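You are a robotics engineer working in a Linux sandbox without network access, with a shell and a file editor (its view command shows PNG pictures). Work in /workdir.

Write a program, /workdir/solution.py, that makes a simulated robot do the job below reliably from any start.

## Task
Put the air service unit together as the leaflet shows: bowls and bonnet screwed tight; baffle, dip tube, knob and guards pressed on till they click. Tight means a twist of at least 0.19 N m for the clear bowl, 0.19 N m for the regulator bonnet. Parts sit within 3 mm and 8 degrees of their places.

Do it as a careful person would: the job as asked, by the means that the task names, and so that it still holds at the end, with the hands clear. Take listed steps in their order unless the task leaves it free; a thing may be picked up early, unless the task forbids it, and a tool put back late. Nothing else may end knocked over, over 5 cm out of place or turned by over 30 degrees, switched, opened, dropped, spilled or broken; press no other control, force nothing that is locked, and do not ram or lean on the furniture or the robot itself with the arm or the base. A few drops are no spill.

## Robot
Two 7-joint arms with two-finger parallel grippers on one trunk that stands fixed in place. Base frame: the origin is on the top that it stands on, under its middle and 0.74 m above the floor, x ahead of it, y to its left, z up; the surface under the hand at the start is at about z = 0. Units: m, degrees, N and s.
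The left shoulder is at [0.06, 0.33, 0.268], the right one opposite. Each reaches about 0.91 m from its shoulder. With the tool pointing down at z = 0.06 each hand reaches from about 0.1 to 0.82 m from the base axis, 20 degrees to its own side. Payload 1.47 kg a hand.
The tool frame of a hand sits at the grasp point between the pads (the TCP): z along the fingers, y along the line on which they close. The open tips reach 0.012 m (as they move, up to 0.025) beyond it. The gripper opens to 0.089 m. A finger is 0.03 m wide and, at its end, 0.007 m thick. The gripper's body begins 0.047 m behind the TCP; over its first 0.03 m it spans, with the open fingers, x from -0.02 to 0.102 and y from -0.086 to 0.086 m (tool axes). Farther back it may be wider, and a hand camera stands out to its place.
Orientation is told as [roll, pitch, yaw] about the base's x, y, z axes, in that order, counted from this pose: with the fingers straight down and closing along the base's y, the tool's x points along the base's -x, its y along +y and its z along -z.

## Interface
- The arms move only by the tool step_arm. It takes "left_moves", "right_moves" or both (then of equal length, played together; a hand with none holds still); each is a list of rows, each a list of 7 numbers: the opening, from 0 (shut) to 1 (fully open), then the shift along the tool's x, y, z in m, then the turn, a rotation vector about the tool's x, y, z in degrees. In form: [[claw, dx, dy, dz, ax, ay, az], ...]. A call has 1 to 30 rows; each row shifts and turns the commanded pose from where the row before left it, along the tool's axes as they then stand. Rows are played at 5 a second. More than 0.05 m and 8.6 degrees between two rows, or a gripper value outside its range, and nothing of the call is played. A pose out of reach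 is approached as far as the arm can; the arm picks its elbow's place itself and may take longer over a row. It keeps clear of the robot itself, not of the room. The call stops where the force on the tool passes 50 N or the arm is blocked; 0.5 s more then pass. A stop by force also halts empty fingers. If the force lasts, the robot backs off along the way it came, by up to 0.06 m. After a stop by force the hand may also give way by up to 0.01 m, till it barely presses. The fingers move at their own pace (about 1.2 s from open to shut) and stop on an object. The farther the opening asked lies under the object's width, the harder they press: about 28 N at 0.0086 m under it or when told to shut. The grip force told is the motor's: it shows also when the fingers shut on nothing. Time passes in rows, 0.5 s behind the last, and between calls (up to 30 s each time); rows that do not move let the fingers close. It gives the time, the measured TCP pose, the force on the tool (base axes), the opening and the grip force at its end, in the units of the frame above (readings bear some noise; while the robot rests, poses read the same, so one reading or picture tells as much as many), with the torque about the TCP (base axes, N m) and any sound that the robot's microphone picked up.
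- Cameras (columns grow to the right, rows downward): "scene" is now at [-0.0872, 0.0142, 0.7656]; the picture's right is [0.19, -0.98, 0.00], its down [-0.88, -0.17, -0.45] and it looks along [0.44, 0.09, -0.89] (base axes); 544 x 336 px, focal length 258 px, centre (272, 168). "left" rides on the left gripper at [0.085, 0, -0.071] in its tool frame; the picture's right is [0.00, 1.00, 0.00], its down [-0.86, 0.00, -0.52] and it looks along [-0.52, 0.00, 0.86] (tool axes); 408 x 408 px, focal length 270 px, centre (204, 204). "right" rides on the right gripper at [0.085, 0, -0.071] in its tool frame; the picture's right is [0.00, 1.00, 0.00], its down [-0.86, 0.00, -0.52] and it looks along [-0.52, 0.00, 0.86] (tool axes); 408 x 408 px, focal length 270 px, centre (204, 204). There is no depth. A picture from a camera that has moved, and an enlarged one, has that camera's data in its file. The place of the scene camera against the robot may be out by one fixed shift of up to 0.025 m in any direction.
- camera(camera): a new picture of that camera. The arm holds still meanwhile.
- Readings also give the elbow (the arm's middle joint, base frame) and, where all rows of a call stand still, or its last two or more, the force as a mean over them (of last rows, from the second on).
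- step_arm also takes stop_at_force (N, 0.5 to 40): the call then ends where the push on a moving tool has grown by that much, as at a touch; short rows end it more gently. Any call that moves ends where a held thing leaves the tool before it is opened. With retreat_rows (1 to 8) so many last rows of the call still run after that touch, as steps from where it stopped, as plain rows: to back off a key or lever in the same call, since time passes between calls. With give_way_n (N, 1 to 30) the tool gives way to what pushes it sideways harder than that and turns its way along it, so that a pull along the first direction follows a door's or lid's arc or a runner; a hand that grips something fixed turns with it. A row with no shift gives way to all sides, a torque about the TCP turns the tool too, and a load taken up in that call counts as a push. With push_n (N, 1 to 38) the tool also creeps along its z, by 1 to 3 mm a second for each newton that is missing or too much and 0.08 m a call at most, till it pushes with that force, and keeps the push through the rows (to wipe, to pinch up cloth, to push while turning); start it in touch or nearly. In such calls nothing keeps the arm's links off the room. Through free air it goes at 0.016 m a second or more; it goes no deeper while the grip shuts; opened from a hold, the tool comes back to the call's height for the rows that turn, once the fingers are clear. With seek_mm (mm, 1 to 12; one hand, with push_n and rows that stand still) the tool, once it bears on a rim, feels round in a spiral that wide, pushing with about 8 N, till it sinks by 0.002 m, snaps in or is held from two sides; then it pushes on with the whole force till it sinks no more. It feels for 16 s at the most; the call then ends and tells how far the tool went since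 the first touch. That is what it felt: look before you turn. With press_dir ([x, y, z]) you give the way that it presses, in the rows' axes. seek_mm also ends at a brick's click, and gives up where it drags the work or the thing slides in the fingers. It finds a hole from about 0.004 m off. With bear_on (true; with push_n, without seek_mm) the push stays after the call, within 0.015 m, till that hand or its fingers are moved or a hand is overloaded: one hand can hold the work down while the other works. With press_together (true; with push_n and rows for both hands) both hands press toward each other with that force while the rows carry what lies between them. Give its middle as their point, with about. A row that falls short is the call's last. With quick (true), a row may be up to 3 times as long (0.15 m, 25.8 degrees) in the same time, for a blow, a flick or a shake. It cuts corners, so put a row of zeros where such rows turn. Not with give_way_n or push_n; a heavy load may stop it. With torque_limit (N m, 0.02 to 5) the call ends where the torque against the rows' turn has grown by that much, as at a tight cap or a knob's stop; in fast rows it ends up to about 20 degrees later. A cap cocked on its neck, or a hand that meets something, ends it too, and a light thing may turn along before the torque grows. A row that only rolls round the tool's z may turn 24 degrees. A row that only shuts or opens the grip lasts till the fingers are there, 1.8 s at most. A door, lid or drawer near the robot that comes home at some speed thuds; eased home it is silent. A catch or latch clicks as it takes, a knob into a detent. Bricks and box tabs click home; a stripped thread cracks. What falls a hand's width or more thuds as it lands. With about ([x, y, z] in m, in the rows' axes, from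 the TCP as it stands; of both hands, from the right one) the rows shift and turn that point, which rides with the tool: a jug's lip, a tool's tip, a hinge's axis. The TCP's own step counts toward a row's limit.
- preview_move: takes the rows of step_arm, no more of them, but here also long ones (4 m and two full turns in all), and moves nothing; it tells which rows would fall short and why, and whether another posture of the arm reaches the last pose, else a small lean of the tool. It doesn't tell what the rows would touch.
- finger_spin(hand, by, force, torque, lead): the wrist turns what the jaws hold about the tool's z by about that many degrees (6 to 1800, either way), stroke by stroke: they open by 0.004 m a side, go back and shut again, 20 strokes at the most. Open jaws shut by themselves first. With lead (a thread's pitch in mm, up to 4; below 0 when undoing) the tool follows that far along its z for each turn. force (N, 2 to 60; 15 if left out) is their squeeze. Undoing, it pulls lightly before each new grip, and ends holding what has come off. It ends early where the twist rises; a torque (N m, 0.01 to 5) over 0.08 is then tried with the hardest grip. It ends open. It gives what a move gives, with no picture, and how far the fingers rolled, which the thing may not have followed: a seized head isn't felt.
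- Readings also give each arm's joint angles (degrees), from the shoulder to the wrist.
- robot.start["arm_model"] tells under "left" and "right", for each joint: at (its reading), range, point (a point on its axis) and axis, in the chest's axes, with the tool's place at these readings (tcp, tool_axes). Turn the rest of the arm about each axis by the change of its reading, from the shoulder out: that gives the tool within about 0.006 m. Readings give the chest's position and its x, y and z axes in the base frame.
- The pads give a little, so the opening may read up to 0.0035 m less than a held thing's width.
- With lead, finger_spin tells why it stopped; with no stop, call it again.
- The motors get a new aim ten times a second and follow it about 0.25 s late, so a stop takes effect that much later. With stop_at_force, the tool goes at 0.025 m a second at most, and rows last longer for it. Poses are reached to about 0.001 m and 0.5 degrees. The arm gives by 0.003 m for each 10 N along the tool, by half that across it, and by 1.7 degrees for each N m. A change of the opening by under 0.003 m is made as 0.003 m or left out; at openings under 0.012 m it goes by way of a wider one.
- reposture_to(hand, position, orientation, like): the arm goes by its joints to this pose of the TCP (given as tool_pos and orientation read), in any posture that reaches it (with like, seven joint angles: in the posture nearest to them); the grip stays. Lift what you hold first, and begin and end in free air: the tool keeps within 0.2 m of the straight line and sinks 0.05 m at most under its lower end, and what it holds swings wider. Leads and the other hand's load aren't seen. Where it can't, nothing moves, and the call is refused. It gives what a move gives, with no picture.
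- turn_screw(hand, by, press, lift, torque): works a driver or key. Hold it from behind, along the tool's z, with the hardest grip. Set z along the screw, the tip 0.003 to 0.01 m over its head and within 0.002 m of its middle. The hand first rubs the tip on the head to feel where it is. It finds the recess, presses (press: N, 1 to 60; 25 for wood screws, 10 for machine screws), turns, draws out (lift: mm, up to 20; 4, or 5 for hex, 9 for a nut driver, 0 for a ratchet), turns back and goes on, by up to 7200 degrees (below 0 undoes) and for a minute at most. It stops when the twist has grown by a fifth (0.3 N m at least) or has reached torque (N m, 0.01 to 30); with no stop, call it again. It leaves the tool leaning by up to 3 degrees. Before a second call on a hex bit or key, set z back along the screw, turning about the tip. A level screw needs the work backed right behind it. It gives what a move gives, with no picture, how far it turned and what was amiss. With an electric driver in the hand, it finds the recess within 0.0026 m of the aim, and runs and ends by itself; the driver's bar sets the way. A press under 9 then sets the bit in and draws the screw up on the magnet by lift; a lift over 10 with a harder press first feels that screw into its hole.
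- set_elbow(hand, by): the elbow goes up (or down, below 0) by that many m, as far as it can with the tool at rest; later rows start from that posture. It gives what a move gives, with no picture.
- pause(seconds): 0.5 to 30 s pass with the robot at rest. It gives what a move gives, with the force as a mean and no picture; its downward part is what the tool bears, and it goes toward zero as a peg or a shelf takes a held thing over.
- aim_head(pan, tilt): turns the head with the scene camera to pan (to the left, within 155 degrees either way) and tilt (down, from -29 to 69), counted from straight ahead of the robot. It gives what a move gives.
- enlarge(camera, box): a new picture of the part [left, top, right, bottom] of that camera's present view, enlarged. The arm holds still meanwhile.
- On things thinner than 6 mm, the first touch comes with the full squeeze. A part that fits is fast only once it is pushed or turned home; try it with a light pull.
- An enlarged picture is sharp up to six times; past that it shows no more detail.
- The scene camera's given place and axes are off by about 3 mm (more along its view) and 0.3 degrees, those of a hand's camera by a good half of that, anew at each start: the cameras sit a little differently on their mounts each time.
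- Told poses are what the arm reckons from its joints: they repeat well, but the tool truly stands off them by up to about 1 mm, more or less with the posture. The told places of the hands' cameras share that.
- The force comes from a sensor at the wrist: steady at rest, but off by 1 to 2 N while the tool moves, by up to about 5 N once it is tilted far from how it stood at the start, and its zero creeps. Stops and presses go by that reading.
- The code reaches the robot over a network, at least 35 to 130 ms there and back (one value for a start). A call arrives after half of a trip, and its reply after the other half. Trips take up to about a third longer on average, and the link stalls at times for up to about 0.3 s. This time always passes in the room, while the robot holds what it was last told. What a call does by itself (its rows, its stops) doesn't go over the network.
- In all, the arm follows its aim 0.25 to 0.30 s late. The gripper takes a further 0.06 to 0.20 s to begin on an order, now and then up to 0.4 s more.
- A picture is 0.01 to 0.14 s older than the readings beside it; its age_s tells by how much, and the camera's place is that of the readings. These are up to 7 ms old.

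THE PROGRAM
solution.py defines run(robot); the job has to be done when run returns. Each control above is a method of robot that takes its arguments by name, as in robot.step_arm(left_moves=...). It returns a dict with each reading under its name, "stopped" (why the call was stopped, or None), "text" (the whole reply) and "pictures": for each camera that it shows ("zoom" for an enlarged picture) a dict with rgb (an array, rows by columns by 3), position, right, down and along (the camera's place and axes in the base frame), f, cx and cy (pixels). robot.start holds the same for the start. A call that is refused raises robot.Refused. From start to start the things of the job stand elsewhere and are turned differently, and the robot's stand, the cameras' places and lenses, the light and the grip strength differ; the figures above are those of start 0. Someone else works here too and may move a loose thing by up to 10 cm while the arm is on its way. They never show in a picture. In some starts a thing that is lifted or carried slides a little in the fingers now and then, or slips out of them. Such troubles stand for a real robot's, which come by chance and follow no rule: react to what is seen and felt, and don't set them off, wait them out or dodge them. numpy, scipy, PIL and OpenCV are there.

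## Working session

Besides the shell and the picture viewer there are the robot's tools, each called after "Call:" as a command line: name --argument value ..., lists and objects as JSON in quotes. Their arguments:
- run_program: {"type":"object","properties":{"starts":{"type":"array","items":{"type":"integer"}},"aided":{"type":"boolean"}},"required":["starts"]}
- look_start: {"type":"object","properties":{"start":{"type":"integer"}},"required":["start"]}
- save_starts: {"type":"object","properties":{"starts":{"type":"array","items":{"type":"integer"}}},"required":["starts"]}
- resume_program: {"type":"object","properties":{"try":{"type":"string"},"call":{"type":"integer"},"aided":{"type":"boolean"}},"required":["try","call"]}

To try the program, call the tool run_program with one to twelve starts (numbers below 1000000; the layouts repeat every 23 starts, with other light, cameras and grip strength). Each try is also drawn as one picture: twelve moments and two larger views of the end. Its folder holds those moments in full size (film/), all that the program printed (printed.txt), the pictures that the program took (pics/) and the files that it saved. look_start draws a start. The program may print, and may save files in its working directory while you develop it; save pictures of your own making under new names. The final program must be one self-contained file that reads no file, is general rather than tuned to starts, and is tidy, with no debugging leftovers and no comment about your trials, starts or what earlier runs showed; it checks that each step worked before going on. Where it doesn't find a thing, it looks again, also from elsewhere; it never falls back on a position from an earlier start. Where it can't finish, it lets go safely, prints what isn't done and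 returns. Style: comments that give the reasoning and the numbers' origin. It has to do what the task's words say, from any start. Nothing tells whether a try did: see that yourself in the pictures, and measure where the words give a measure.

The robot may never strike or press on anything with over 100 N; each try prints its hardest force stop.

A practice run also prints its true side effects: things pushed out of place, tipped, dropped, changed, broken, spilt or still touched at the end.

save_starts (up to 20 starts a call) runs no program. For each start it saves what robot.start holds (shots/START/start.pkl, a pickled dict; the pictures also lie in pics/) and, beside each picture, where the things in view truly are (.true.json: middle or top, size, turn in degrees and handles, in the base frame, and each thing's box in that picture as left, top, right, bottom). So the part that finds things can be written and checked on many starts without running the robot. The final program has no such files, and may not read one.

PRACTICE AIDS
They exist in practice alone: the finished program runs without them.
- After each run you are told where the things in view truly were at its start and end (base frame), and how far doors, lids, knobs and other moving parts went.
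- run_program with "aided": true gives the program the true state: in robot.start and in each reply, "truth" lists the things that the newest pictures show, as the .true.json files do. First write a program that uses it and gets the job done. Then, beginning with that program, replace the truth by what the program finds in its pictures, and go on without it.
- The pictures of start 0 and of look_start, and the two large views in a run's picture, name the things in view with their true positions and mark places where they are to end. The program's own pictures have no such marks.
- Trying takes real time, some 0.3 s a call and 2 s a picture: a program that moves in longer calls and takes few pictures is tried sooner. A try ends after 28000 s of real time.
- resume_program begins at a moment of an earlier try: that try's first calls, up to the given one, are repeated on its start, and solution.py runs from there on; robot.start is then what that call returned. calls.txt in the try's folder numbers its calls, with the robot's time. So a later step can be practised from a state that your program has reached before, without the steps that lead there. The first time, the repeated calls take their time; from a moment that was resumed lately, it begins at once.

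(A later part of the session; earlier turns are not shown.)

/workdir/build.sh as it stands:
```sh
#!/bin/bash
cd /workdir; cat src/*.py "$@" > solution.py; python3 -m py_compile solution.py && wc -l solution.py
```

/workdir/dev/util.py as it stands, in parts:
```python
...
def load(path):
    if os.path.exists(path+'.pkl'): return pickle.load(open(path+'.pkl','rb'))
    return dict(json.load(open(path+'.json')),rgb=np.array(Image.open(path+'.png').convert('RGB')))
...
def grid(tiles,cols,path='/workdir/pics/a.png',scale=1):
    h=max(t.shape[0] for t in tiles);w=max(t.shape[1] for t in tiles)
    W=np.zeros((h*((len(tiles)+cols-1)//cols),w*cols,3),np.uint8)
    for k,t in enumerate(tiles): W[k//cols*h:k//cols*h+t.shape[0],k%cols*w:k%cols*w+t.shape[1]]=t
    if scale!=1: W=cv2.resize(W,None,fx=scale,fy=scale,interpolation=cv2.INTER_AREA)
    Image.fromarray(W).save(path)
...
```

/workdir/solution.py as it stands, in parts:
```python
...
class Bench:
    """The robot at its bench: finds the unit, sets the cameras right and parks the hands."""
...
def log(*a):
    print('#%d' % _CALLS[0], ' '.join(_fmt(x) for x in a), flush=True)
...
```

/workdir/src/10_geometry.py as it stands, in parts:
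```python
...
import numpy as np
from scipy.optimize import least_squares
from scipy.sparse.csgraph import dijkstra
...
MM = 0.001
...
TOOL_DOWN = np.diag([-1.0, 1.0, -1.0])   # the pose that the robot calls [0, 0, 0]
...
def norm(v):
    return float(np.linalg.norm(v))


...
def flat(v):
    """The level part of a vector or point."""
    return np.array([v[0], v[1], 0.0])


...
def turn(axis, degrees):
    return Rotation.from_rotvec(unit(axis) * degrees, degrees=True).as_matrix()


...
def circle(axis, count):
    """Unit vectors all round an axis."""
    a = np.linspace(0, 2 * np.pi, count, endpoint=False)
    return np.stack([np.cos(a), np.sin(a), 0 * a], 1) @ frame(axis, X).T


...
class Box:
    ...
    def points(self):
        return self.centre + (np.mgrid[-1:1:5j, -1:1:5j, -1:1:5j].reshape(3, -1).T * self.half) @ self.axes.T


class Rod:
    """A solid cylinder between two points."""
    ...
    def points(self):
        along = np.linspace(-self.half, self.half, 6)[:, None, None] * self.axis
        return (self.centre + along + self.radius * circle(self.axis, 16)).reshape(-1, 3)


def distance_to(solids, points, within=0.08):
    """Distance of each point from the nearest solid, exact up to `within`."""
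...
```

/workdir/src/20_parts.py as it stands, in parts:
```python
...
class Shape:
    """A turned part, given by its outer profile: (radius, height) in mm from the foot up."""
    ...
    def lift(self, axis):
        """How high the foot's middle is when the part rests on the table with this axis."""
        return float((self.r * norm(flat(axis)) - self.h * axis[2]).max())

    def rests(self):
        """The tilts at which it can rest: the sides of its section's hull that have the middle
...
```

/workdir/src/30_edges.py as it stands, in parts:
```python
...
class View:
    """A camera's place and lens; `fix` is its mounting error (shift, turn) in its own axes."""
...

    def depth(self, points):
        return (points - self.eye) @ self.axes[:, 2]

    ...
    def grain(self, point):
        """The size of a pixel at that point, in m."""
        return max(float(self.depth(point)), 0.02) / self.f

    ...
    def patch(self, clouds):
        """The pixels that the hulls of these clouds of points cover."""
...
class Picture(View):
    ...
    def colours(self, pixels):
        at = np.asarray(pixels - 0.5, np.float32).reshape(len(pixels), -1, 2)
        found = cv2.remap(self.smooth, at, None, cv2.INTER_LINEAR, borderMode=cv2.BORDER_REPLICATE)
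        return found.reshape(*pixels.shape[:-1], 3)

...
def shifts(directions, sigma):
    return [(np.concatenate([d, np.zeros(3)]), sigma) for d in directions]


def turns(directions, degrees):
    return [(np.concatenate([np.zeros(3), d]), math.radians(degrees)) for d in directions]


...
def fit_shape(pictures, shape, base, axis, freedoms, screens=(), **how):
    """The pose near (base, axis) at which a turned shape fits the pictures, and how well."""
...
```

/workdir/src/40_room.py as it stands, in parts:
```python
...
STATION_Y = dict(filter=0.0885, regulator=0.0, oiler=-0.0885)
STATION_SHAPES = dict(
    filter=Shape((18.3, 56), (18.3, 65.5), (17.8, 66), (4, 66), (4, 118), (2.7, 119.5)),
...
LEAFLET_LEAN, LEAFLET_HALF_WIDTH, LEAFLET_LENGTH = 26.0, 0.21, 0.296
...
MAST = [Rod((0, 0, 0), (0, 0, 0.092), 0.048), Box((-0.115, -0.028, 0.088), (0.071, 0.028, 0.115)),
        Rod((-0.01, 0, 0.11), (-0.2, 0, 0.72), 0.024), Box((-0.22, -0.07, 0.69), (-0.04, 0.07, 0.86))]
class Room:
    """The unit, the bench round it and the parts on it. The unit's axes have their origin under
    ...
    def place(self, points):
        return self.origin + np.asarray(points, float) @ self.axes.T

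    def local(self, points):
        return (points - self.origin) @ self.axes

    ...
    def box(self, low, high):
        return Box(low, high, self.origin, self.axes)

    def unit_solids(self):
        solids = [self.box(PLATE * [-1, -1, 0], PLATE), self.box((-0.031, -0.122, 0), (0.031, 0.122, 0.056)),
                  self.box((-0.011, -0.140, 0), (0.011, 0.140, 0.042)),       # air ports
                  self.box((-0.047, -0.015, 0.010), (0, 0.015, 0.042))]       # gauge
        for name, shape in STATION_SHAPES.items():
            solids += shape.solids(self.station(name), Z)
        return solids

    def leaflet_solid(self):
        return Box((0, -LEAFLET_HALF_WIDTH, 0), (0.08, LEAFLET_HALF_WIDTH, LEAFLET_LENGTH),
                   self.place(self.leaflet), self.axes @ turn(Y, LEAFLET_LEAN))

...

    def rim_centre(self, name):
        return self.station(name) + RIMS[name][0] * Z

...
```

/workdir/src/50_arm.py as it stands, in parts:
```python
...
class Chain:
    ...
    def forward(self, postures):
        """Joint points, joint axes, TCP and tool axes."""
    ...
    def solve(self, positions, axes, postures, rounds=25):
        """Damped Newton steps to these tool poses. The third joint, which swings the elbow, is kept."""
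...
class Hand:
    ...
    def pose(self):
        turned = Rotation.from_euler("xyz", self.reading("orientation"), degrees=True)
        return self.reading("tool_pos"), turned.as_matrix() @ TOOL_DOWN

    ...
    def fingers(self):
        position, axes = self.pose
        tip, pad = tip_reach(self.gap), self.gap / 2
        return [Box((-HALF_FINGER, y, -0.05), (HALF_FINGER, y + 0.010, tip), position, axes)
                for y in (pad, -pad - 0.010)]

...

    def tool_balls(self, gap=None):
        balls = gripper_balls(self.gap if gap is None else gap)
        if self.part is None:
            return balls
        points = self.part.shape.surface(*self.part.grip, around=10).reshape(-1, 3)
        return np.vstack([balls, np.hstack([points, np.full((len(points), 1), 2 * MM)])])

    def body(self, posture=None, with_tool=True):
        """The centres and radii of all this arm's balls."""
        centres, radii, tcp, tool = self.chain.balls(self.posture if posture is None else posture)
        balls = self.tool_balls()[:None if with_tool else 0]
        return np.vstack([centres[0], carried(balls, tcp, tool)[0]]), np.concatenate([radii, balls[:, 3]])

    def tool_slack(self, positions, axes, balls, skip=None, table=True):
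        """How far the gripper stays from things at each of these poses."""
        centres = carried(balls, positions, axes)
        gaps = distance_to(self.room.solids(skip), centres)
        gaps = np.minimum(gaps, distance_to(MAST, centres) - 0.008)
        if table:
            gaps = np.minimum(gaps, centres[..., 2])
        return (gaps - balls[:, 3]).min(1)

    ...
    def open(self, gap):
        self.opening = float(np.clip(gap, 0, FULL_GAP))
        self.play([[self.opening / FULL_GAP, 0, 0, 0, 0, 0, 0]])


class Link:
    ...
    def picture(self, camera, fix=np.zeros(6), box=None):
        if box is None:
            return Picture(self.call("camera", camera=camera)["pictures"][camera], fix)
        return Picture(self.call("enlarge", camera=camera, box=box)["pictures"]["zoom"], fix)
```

View /workdir/pics/a.png

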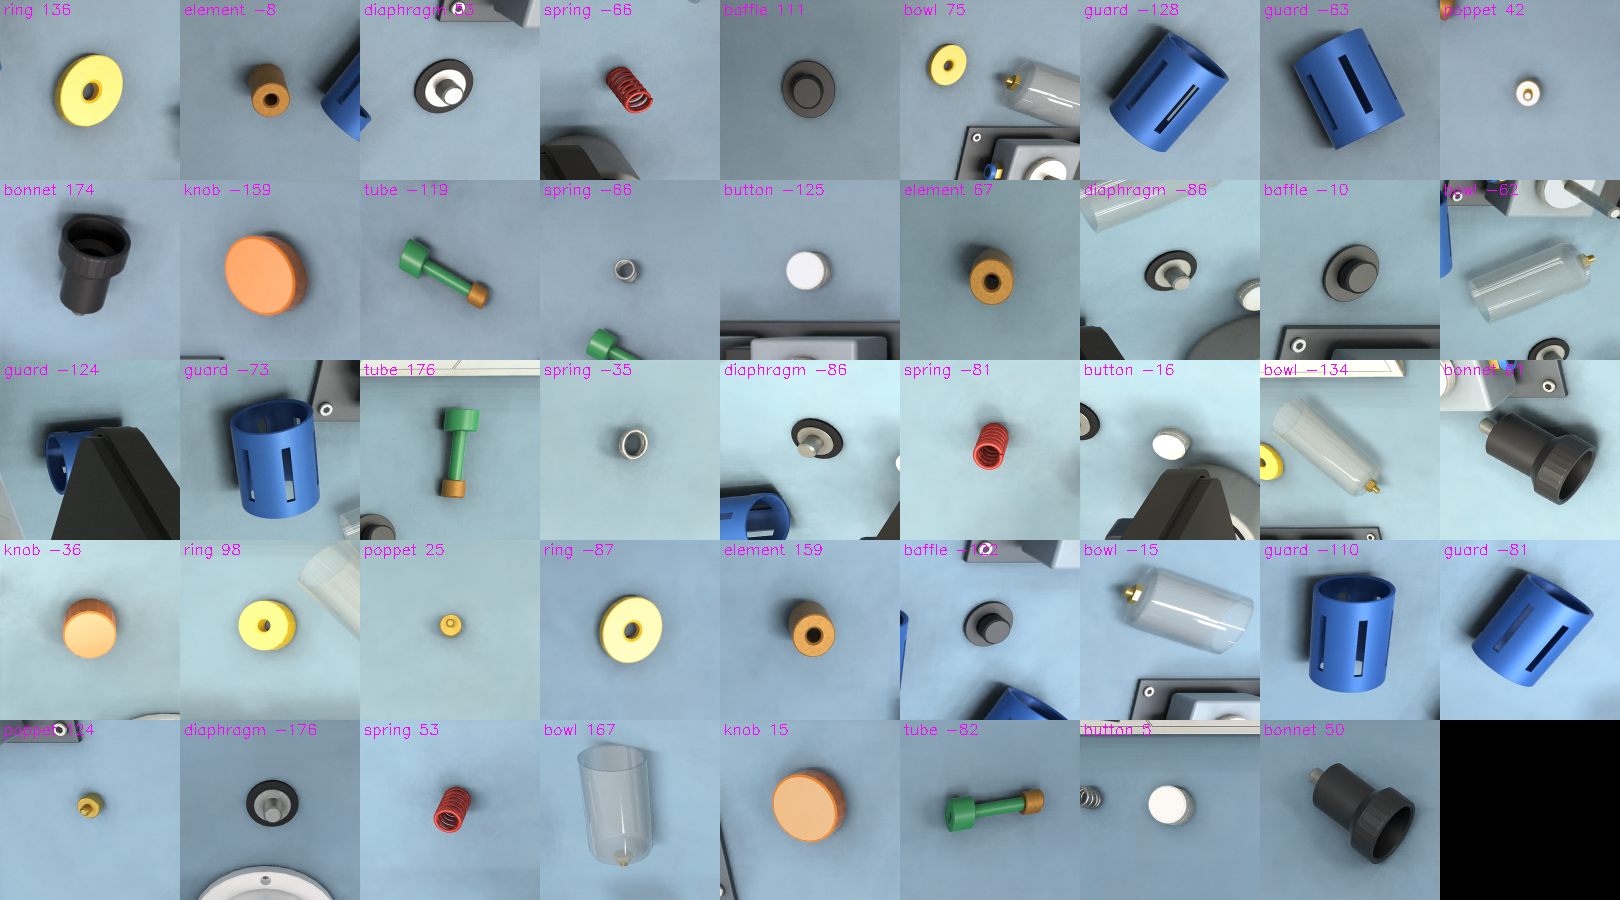

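View /workdir/pics/b.png

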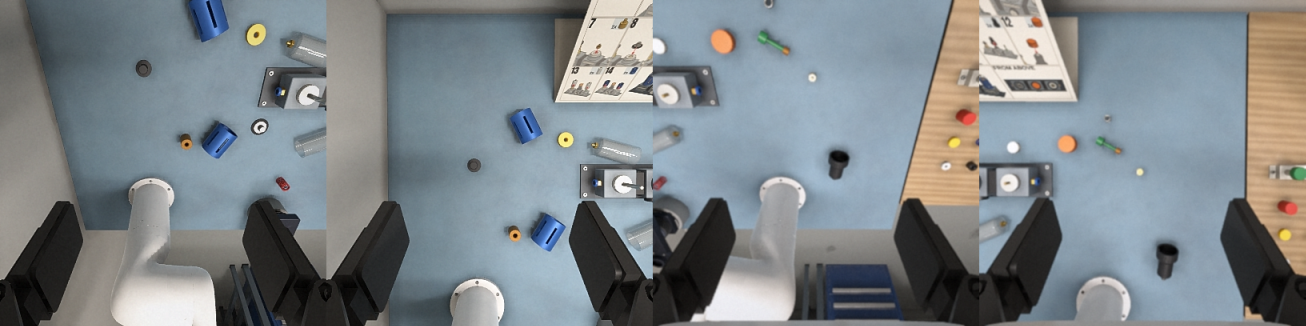

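```bash
cd /workdir && cat > src/55_seeing.py <<'EOF'
# ---------------------------------------------------------------- telling the parts apart

def grown(mask, pixels):
    size = 2 * max(1, round(pixels)) + 1
    return cv2.dilate(mask.astype(np.uint8), cv2.getStructuringElement(cv2.MORPH_ELLIPSE, (size, size))) > 0


def open_mat(picture, hand):
    """The pixels in which bare mat would show, were it not for the loose parts."""
    room, (width, height) = hand.room, picture.size
    pixels = np.stack(np.meshgrid(np.arange(width), np.arange(height)), -1) + 0.5
    ground = room.local(picture.ground(pixels))[..., :2]
    on_mat = ((ground > room.mat[0] + 0.015) & (ground < room.mat[1] - 0.015)).all(-1)
    clouds = [solid.points() for solid in room.fixed_solids() + hand.robot_solids()]
    for centre, radius in zip(*(np.concatenate(both) for both in zip(hand.body(), hand.other.body()))):
        if norm(centre - picture.eye) > radius + 0.03:
            clouds.append(centre + 1.1 * radius * circle(centre - picture.eye, 12))
    return on_mat & ~grown(picture.patch(clouds), 0.003 / picture.grain(flat(picture.eye)))


def off_colour(picture, free):
    """The pixels whose hue is not the mat's, holes filled. Shadows keep the hue, and even a clear
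    bowl greys it by 0.08; light and lens shade it slowly, which a quadratic takes up."""
    hue = np.log(picture.smooth + 12) @ [[-1, -1], [0, 2], [1, -1]]
    v, u = np.mgrid[-1:1:free.shape[0] * 1j, -1:1:free.shape[1] * 1j]
    terms = np.stack([1 + 0 * u, u, v, u * u, u * v, v * v], -1)
    if free.sum() < 500:
        return np.zeros_like(free)
    off = np.linalg.norm(hue - np.median(hue[free], 0), axis=2)
    for _ in range(3):
        mat = free & (off <= max(0.03, np.percentile(off[free], 55)))
        known = terms[mat][::7]
        fit = np.linalg.solve(known.T @ known + np.diag([0, 1, 1, 9, 9, 9]), known.T @ hue[mat][::7])
        off = np.linalg.norm(hue - terms @ fit, axis=2)
    return binary_fill_holes(free & (off > 0.025 + 2 * np.median(off[mat])))


def colour_mix(picture, mask, mat):
    """The shares of the COLOURS in the mask; dark and pale are counted against the mat."""
    hue, saturation, value = cv2.cvtColor(picture.smooth, cv2.COLOR_RGB2HSV)[mask].T
    grey = np.where(value < 0.55 * np.median(picture.smooth[mat].max(1)), 5, 6)
    tint = np.digitize(hue, [12, 42, 75, 175, 290]) % 5
    counts = np.bincount(np.where((saturation > np.where(tint == 4, 0.5, 0.22)) & (value > 45), tint, grey), minlength=7)
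    return counts / max(counts.sum(), 1)


def overlap(picture, blob, free, shape, base, axis):
    """How well a part in this pose covers the blob and nothing else; also its silhouette."""
    silhouette = picture.silhouette(shape, base, axis)
    shown = silhouette & free
    if shown.sum() < 0.5 * silhouette.sum():
        return 0.0, shown
    return (shown & blob).sum() / max((shown | blob).sum(), 1), shown


def best_pose(picture, blob, free, shape, tilt):
    """The pose at this tilt in which the shape covers the blob best: overlap, base, axis."""
    small = picture.shrunk(3)
    blob, free = blob[1::3, 1::3], free[1::3, 1::3]
    middle = np.argwhere(blob).mean(0)[::-1] + 0.5
    poses = []
    for yaw in range(0, 360, 15) if tilt % 180 else [0]:
        axis = turn(Z, yaw) @ turn(Y, tilt) @ Z
        level = shape.lift(axis) + axis[2] * shape.height / 2
        base = small.ground(middle, level) - axis * shape.height / 2
        for _ in range(2):
            _, shown = overlap(small, blob, free, shape, base, axis)
            if shown.any():
                base = base + small.ground(middle, level) - small.ground(np.argwhere(shown).mean(0)[::-1] + 0.5, level)
        poses.append((overlap(small, blob, free, shape, base, axis)[0], base, axis))
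    return max(poses, key=lambda pose: pose[0])


def on_table(axis):
    """The ways in which a resting part's pose can be out."""
    return shifts([X, Y], 0.004) + (turns([Z], 6) if abs(axis[2]) < 0.99 else [])


def recognise(picture, blob, free, mat, kinds, screens):
    """The kind and resting pose that explain a blob best: (merit, kind, base, axis), or None."""
    mix = colour_mix(picture, blob, mat)
    found = []
    for kind in kinds:
        likeness = np.sqrt(mix * kind.colours).sum()
        for tilt in kind.rests if likeness > 0.45 else []:
            cover, base, axis = best_pose(picture, blob, free, kind.shape, tilt)
            found.append((cover, likeness, kind, tilt, base, axis))
    merits = []
    for cover, likeness, kind, tilt, base, axis in sorted(found, key=lambda f: -f[0])[:6]:
        if cover > 0.5:
            base, axis, share = fit_shape([picture], kind.shape, base, axis, on_table(axis), screens, widths=(10, 7, 5, 3, 2))
            cover = overlap(picture, blob, free, kind.shape, base, axis)[0]
            merits.append(((2 * cover + share + likeness) / 4, kind, base, axis, tilt, cover, share, likeness))
    merits.sort(key=lambda m: -m[0])
    return merits, mix


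EOF
python3 - <<'EOF'
def sub(path, old, new):
    s=open(path).read(); assert s.count(old)==1,(path,old,s.count(old)); open(path,'w').write(s.replace(old,new))
sub('src/10_geometry.py','from scipy.optimize','from scipy.ndimage import binary_fill_holes\nfrom scipy.optimize')
sub('src/30_edges.py','''    def depth(self, points):''','''    def shrunk(self, times):
        return View(self.eye, self.axes, self.f / times, self.middle / times, (self.size + times // 2) // times, np.zeros(6))

    def depth(self, points):''')
s=open('src/40_room.py').read()
a=s.index('    def leaflet_solid'); b=s.index('    def rim_centre')
s=s[:a]+'''    def fixed_solids(self):
        """The unit with what has been fitted to it, and the leaflet with its prop."""
        solids = self.unit_solids() + [
            Box((0, -LEAFLET_HALF_WIDTH, 0), (0.08, LEAFLET_HALF_WIDTH, LEAFLET_LENGTH),
                self.place(self.leaflet), self.axes @ turn(Y, LEAFLET_LEAN)),
            self.box(self.leaflet + [0.05, -LEAFLET_HALF_WIDTH, 0], self.leaflet + [0.22, LEAFLET_HALF_WIDTH, 0.1])]
        return solids + [solid for part in self.parts if part.fitted for solid in part.solids()]

    def loose(self, skip=None):
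        """The parts that are known to lie on the mat."""
        return [part for part in self.parts if part is not skip and part.base is not None and not (part.hand or part.fitted)]

    def solids(self, skip=None):
        """All that an arm must keep off, the table's top aside."""
        (_, right), (back, left) = self.mat
        return self.fixed_solids() + [solid for part in self.loose(skip) for solid in part.solids()] + [
            self.box((back, -2, -1), (2, 2, 2)), self.box((-2, left, -1), (2, 2, 2)),
            # The next bench, with someone else's small parts and leaflet on it.
            self.box((-0.4, -2, 0), (back, right - 0.03, 0.08)), self.box((0.08, -2, 0), (back, right - 0.1, 0.33))]

'''+s[b:]
open('src/40_room.py','w').write(s)
sub('src/50_arm.py','''    def tool_balls(self, gap=None):''','''    def robot_solids(self):
        """The mast, and the arms' feet with the plugs behind them."""
        feet = [flat(hand.chain.points[0]) for hand in (self, self.other)]
        return MAST + [Rod(foot, foot + 0.012 * Z, 0.065) for foot in feet] + [
            Box((-0.115, -0.03, 0), (0, 0.03, 0.065), foot) for foot in feet]

    def tool_balls(self, gap=None):''')
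sub('src/50_arm.py','distance_to(MAST, centres) - 0.008','distance_to(self.robot_solids(), centres) - 0.008')
s=open('src/20_parts.py').read()
a=s.index('SHAPES = dict(')
s=s[:a]+'''COLOURS = ("red", "orange", "yellow", "green", "blue", "dark", "pale")


class Kind:
    """A kind of part. `hold` is how high above its foot the fingertips are when it is held for
    fitting (mm), and the keywords are the shares of the COLOURS that it shows in a picture."""

    def __init__(self, name, profile, hold, reversible=False, **colours):
        self.name, self.shape, self.hold, self.reversible = name, Shape(*profile), hold * MM, reversible
        self.colours = np.array([colours.get(colour, 0) for colour in COLOURS]) / sum(colours.values())
        self.rests = [tilt for tilt in self.shape.rests() if tilt <= 90 or not reversible]


# Outlines and colours as measured in enlarged pictures of the parts.
RING = Kind("swirl ring", [(16.3, 0), (17, 0.7), (17, 9.3), (16.3, 10)], 2, True, yellow=9, pale=1)
ELEMENT = Kind("filter element", [(12.4, 0), (13, 0.6), (13, 33.4), (12.4, 34)], 12, True, orange=9, dark=1)
BAFFLE = Kind("baffle", [(16, 0), (16, 3), (9, 3), (9, 16), (8, 17)], 5, dark=9, pale=1)
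DIP_TUBE = Kind("dip tube", [(9.5, 0), (10, 0.5), (10, 13.5), (9.5, 14), (4, 14), (4, 48), (6.4, 48), (7, 48.6),
                             (7, 58.8), (5.8, 60)], 44, green=7, orange=2, pale=1)
POPPET_SPRING = Kind("poppet spring", [(6.8, 0), (7.3, 0.7), (7.3, 14.3), (6.8, 15)], 7, True, pale=7, dark=3)
POPPET = Kind("poppet", [(6.8, 0), (7.3, 0.5), (7.3, 9.5), (6.8, 10), (3, 10), (3, 17), (2, 18)], 10.5,
              yellow=5, orange=2, pale=3)
DIAPHRAGM = Kind("diaphragm", [(20, 0), (20, 2.5), (14, 2.5), (14, 4.6), (13.6, 5), (7, 5), (7, 17.3), (5.3, 19)], 7,
                 dark=5, pale=5)
MAIN_SPRING = Kind("main spring", [(9.5, 0), (10.4, 1.2), (10.4, 34.8), (9.5, 36)], 14, True, red=8, dark=1, pale=1)
BUTTON = Kind("spring button", [(12.5, 0), (13, 0.5), (13, 10), (12, 11)], 2, pale=1)
BONNET = Kind("bonnet", [(24.3, 0), (25, 0.7), (25, 18), (17.5, 26), (17.5, 63.3), (16.8, 64), (6, 64), (6, 74.5),
                         (4.5, 76)], 34, dark=9, pale=1)
KNOB = Kind("knob", [(18.3, 0), (19, 0.7), (19, 20.5), (17.5, 22)], 4, orange=9, yellow=1)
BOWL = Kind("bowl", [(22, 0), (22, 82), (20.5, 86), (15, 89), (6, 89.5), (6, 93.5), (3, 93.5), (3, 99)], 52, pale=1)
GUARD = Kind("guard", [(25.2, 0), (25.6, 0.4), (25.6, 63.6), (25.2, 64)], 40, True, blue=9, dark=1)
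KINDS = [RING, ELEMENT, BAFFLE, DIP_TUBE, POPPET_SPRING, POPPET, DIAPHRAGM, MAIN_SPRING, BUTTON, BONNET, KNOB, BOWL, GUARD]


class Part:
    """One part: where its foot is and which way it points, if that is known. While a hand holds
    it, `grip` tells the same in the tool's axes."""

    def __init__(self, kind):
        self.kind, self.shape = kind, kind.shape
        self.base = self.axis = self.hand = self.grip = None
        self.fitted = False

    def solids(self):
        return self.shape.solids(self.base, self.axis)


'''
open('src/20_parts.py','w').write(s)
EOF
cat >> dev/util.py <<'EOF'
TRUE={'swirl ring':'swirl ring','filter element':'filter element','filter baffle':'baffle','dip tube':'dip tube','poppet spring':'poppet spring','brass poppet':'poppet','regulator diaphragm':'diaphragm','main spring':'main spring','spring button':'spring button','regulator bonnet':'bonnet','regulator knob':'knob','clear bowl':'bowl','bowl guard':'guard'}
def offline(s,e=None):
    class R: start=dict(s['start'])
    b=Bench(R); b.room=Room(s['origin'],s['axes'])
    for h in b.hands: h.room=b.room
    return b
def restore(b,e):
    for h,q in zip(b.hands,e['postures']): b.link.reply[h.side+'_joint angles']=q
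    h=b.hands[e['side']=='right']
    _,_,tcp,tool=h.chain.forward(h.posture)
    b.link.reply[h.side+'_tool_pos']=tcp[0]; b.link.reply[h.side+'_orientation']=Rotation.from_matrix(tool[0]@TOOL_DOWN).as_euler('xyz',degrees=True)
    return h
EOF
cat > dev/t_rec.py <<'EOF'
exec(open('/workdir/solution.py').read()); exec(open('/workdir/dev/util.py').read())
tiles=[];wide=[]
for f in sys.argv[1:]:
    s=pickle.load(open(f+'/survey.pkl','rb')); b=offline(s)
    for e in s['pics']:
        h=restore(b,e); p=Picture(e['told']); t0=time.time()
        free=open_mat(p,h); marks=off_colour(p,free)
        im=p.rgb.copy(); im[~free]//=2; im[grown(marks,1)&~marks]=(255,0,255)
        if e['tag']=='wide': wide.append(im); continue
        n,lab=cv2.connectedComponents(marks.astype(np.uint8))
        u,v=p.pixels(np.array(e['tag']['centre'])).astype(int)
        near=lab[max(v-12,0):v+12,max(u-12,0):u+12]; near=near[near>0]
        if not len(near): print('none',e['tag']['name']); continue
        blob=lab==np.bincount(near).argmax()
        m,mix=recognise(p,blob,free,free&~marks,KINDS,h.fingers())
        ok=m and m[0][1].name==TRUE[e['tag']['name']]
        print('ok ' if ok else 'BAD',TRUE[e['tag']['name']][:9].ljust(9),' '.join('%2d'%min(99,x*100) for x in mix),'|',' | '.join('%s/%d %.2f (%.2f %.2f %.2f)'%(x[1].name[:8],x[4],x[0],*x[5:]) for x in m[:2]),'%.1fs'%(time.time()-t0), np.round((m[0][2]+m[0][3]*m[0][1].shape.height/2-e['tag']['centre'])*1000) if m else '')
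        tiles.append(cv2.resize(im,(160,160),interpolation=cv2.INTER_AREA))
grid(tiles,9); grid(wide[:8],4,'/workdir/pics/b.png',scale=0.8)
EOF
./build.sh && python3 dev/t_rec.py runs/011_start1 runs/010_start16 runs/010_start7 | sort -k2,3
```

```text
1107 solution.py
ok  baffle     0  0  0  0  0 43 56 | baffle/118 0.93 (0.94 0.95 0.86) | baffle/0 0.92 (0.94 0.95 0.86) 0.3s [ 0. -1.  3.]
ok  baffle     0  0  0  0  0 47 52 | baffle/0 0.95 (0.97 0.99 0.88) | baffle/180 0.89 (0.96 0.77 0.88) 0.3s [-2. -1. -0.]
ok  baffle     0  0  0  0  0 52 47 | baffle/0 0.96 (0.96 1.00 0.91) | baffle/118 0.86 (0.93 0.69 0.91) 0.3s [ 2.  2. -0.]
ok  bonnet     0  0  0  0  0 96  3 | bonnet/99 0.88 (0.94 0.65 0.99) | bonnet/0 0.54 (0.55 0.07 0.99) 0.2s [ 1. -1.  1.]
ok  bonnet     0  0  0  0  0 97  2 | bonnet/99 0.91 (0.91 0.84 0.99) 0.2s [ 3. -3.  1.]
ok  bonnet     0  0  0  0  0 99  0 | bonnet/99 0.84 (0.92 0.56 0.97) | bonnet/0 0.69 (0.77 0.25 0.97) 0.2s [ 1. -3.  1.]
ok  bowl       0  0  0  0  0  0 99 | bowl/90 0.88 (0.89 0.75 1.00) 0.2s [ 1. -1.  0.]
ok  bowl       0  0  1  0  0  0 98 | bowl/90 0.93 (0.93 0.88 0.99) 0.2s [-3. -3.  0.]
ok  bowl       0  0  2  0  0  0 96 | bowl/90 0.91 (0.88 0.87 0.98) | bowl/0 0.64 (0.68 0.24 0.98) 0.2s [2. 1. 0.]
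ok  bowl       0  0  2  0  0  0 97 | bowl/90 0.89 (0.91 0.78 0.99) 0.2s [10.  7. -0.]
ok  bowl       0  2  2  0  0  0 94 | bowl/90 0.92 (0.91 0.89 0.97) | bowl/0 0.76 (0.86 0.33 0.97) 0.2s [-1. -2.  0.]
ok  diaphragm  0  0  0  0  0 52 47 | diaphrag/0 0.98 (0.96 0.99 1.00) | diaphrag/180 0.86 (0.89 0.63 1.00) 0.2s [ 0. -1. -0.]
ok  diaphragm  0  0  0  0  0 54 45 | diaphrag/0 0.91 (0.93 0.79 1.00) | diaphrag/180 0.84 (0.87 0.61 1.00) 0.3s [ 5. -5. -0.]
ok  diaphragm  0  0  0  0  0 56 43 | diaphrag/0 0.98 (0.96 0.99 1.00) | diaphrag/180 0.83 (0.90 0.51 1.00) 0.3s [-1. -1. -0.]
ok  diaphragm  0  0  0  0  0 58 41 | diaphrag/0 0.98 (0.96 0.99 1.00) | diaphrag/180 0.85 (0.91 0.57 1.00) 0.3s [-6. -6. -0.]
ok  dip tube   0 17  0 68  0  5  7 | dip tube/94 0.92 (0.87 0.98 0.97) 0.1s [ 1. -1. -0.]
ok  dip tube   0 17  0 69  0  8  4 | dip tube/94 0.86 (0.83 0.85 0.95) 0.1s [-1. -3. -0.]
ok  dip tube   0 18  0 69  0  5  5 | dip tube/94 0.79 (0.81 0.57 0.97) 0.1s [ 2. -2. -0.]
ok  filter el  0 75  0  0  0 17  6 | filter e/0 0.94 (0.93 0.96 0.96) | filter e/90 0.74 (0.78 0.42 0.96) 0.3s [2. 2. 0.]
ok  filter el  0 77  1  0  0 15  5 | filter e/0 0.95 (0.93 0.99 0.96) | filter e/90 0.69 (0.75 0.29 0.96) 0.3s [-1.  1.  0.]
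ok  filter el  0 86  0  0  0  7  5 | filter e/0 0.96 (0.94 1.00 0.97) | filter e/90 0.80 (0.86 0.49 0.97) 0.2s [-1. -1.  0.]
ok  guard      0  0  0  0 87  1 11 | guard/90 0.95 (0.97 0.92 0.93) | guard/0 0.58 (0.59 0.19 0.93) 0.1s [ 3.  2. -0.]
ok  guard      0  0  0  0 88  7  3 | guard/90 0.98 (0.96 1.00 0.98) | guard/0 0.62 (0.67 0.16 0.98) 0.1s [-1. -1. -0.]
ok  guard      0  0  0  0 90  4  5 | guard/90 0.97 (0.96 1.00 0.97) | guard/0 0.61 (0.63 0.19 0.97) 0.1s [-1. -1. -0.]
ok  guard      0  0  0  0 91  3  5 | guard/90 0.90 (0.95 0.74 0.96) | guard/0 0.71 (0.78 0.31 0.96) 0.1s [-2. -2. -0.]
ok  guard      0  0  0  0 93  2  4 | guard/90 0.98 (0.97 1.00 0.97) | guard/0 0.64 (0.72 0.17 0.97) 0.1s [ 1.  1. -0.]
ok  knob       0 80  5  0  0  0 13 | knob/180 0.91 (0.86 1.00 0.93) | knob/0 0.91 (0.86 1.00 0.93) 0.2s [ 3. -1.  0.]
ok  knob       0 91  0  0  0  3  4 | knob/180 0.93 (0.91 1.00 0.91) | knob/0 0.93 (0.91 0.99 0.91) 0.2s [ 1. -1.  0.]
ok  knob       0 92  0  0  0  2  5 | knob/180 0.93 (0.91 0.99 0.91) | knob/0 0.93 (0.91 0.98 0.91) 0.2s [ 1. -0.  0.]
ok  main spri 83  0  0  0  0  4 12 | main spr/0 0.97 (0.95 0.98 0.99) | main spr/90 0.95 (0.92 0.98 0.99) 0.1s [-1. -2.  0.]
ok  main spri 87  0  0  0  0  3  8 | main spr/0 0.92 (0.96 0.76 0.99) | main spr/90 0.82 (0.85 0.58 0.99) 0.1s [-0. -0.  0.]
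ok  main spri 90  0  0  0  0  1  7 | main spr/0 0.96 (0.94 0.98 0.98) | main spr/90 0.76 (0.78 0.49 0.98) 0.1s [ 2. -2.  0.]
ok  poppet     0  1 81  0  0  0 17 | poppet/0 0.88 (0.86 0.87 0.92) | poppet/180 0.86 (0.89 0.76 0.92) 0.1s [ 1. -1.  0.]
ok  poppet     0  9  4  0  0  4 80 | poppet/0 0.77 (0.73 0.85 0.78) | poppet s/90 0.76 (0.85 0.47 0.87) 0.3s [ 1. -1.  0.]
ok  poppet     0  9 74  0  0  5 10 | poppet/180 0.93 (0.91 0.95 0.93) | poppet/0 0.92 (0.89 0.97 0.93) 0.2s [ 3. -3.  0.]
ok  poppet sp  0  0  0  0  0 24 75 | poppet s/0 0.95 (0.96 0.87 1.00) | poppet s/90 0.80 (0.79 0.62 1.00) 0.3s [ 1. -1. -0.]
ok  poppet sp  0  0  0  0  0 43 56 | poppet s/0 0.93 (0.97 0.79 0.99) | poppet s/90 0.78 (0.80 0.51 0.99) 0.2s [ 1. -2. -0.]
ok  spring bu  0  0  0  0  0  0 99 | spring b/0 0.95 (0.93 0.94 1.00) | spring b/180 0.95 (0.93 0.93 1.00) 0.2s [ 1. -2. -1.]
ok  spring bu  0  0  0  0  0  0 99 | spring b/180 0.97 (0.95 0.98 1.00) | spring b/0 0.97 (0.95 0.98 1.00) 0.2s [ 1. -0. -1.]
ok  spring bu  0  0  0  0  0  1 98 | spring b/0 0.98 (0.97 0.99 0.99) | spring b/180 0.98 (0.98 0.97 0.99) 0.2s [ 6. -4. -0.]
ok  swirl rin  0  0 88  0  0  1  9 | swirl ri/0 0.94 (0.88 1.00 0.99) | swirl ri/90 0.74 (0.74 0.48 0.99) 0.1s [ 3. -1.  0.]
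ok  swirl rin  0  1 84  0  0  5  7 | swirl ri/0 0.92 (0.88 0.97 0.96) | swirl ri/90 0.55 (0.53 0.17 0.96) 0.1s [ 2.  2. -0.]
ok  swirl rin  0  2 87  0  0  4  4 | swirl ri/0 0.94 (0.90 0.99 0.96) | swirl ri/90 0.60 (0.62 0.20 0.96) 0.1s [-1. -1.  0.]
none bowl guard
```

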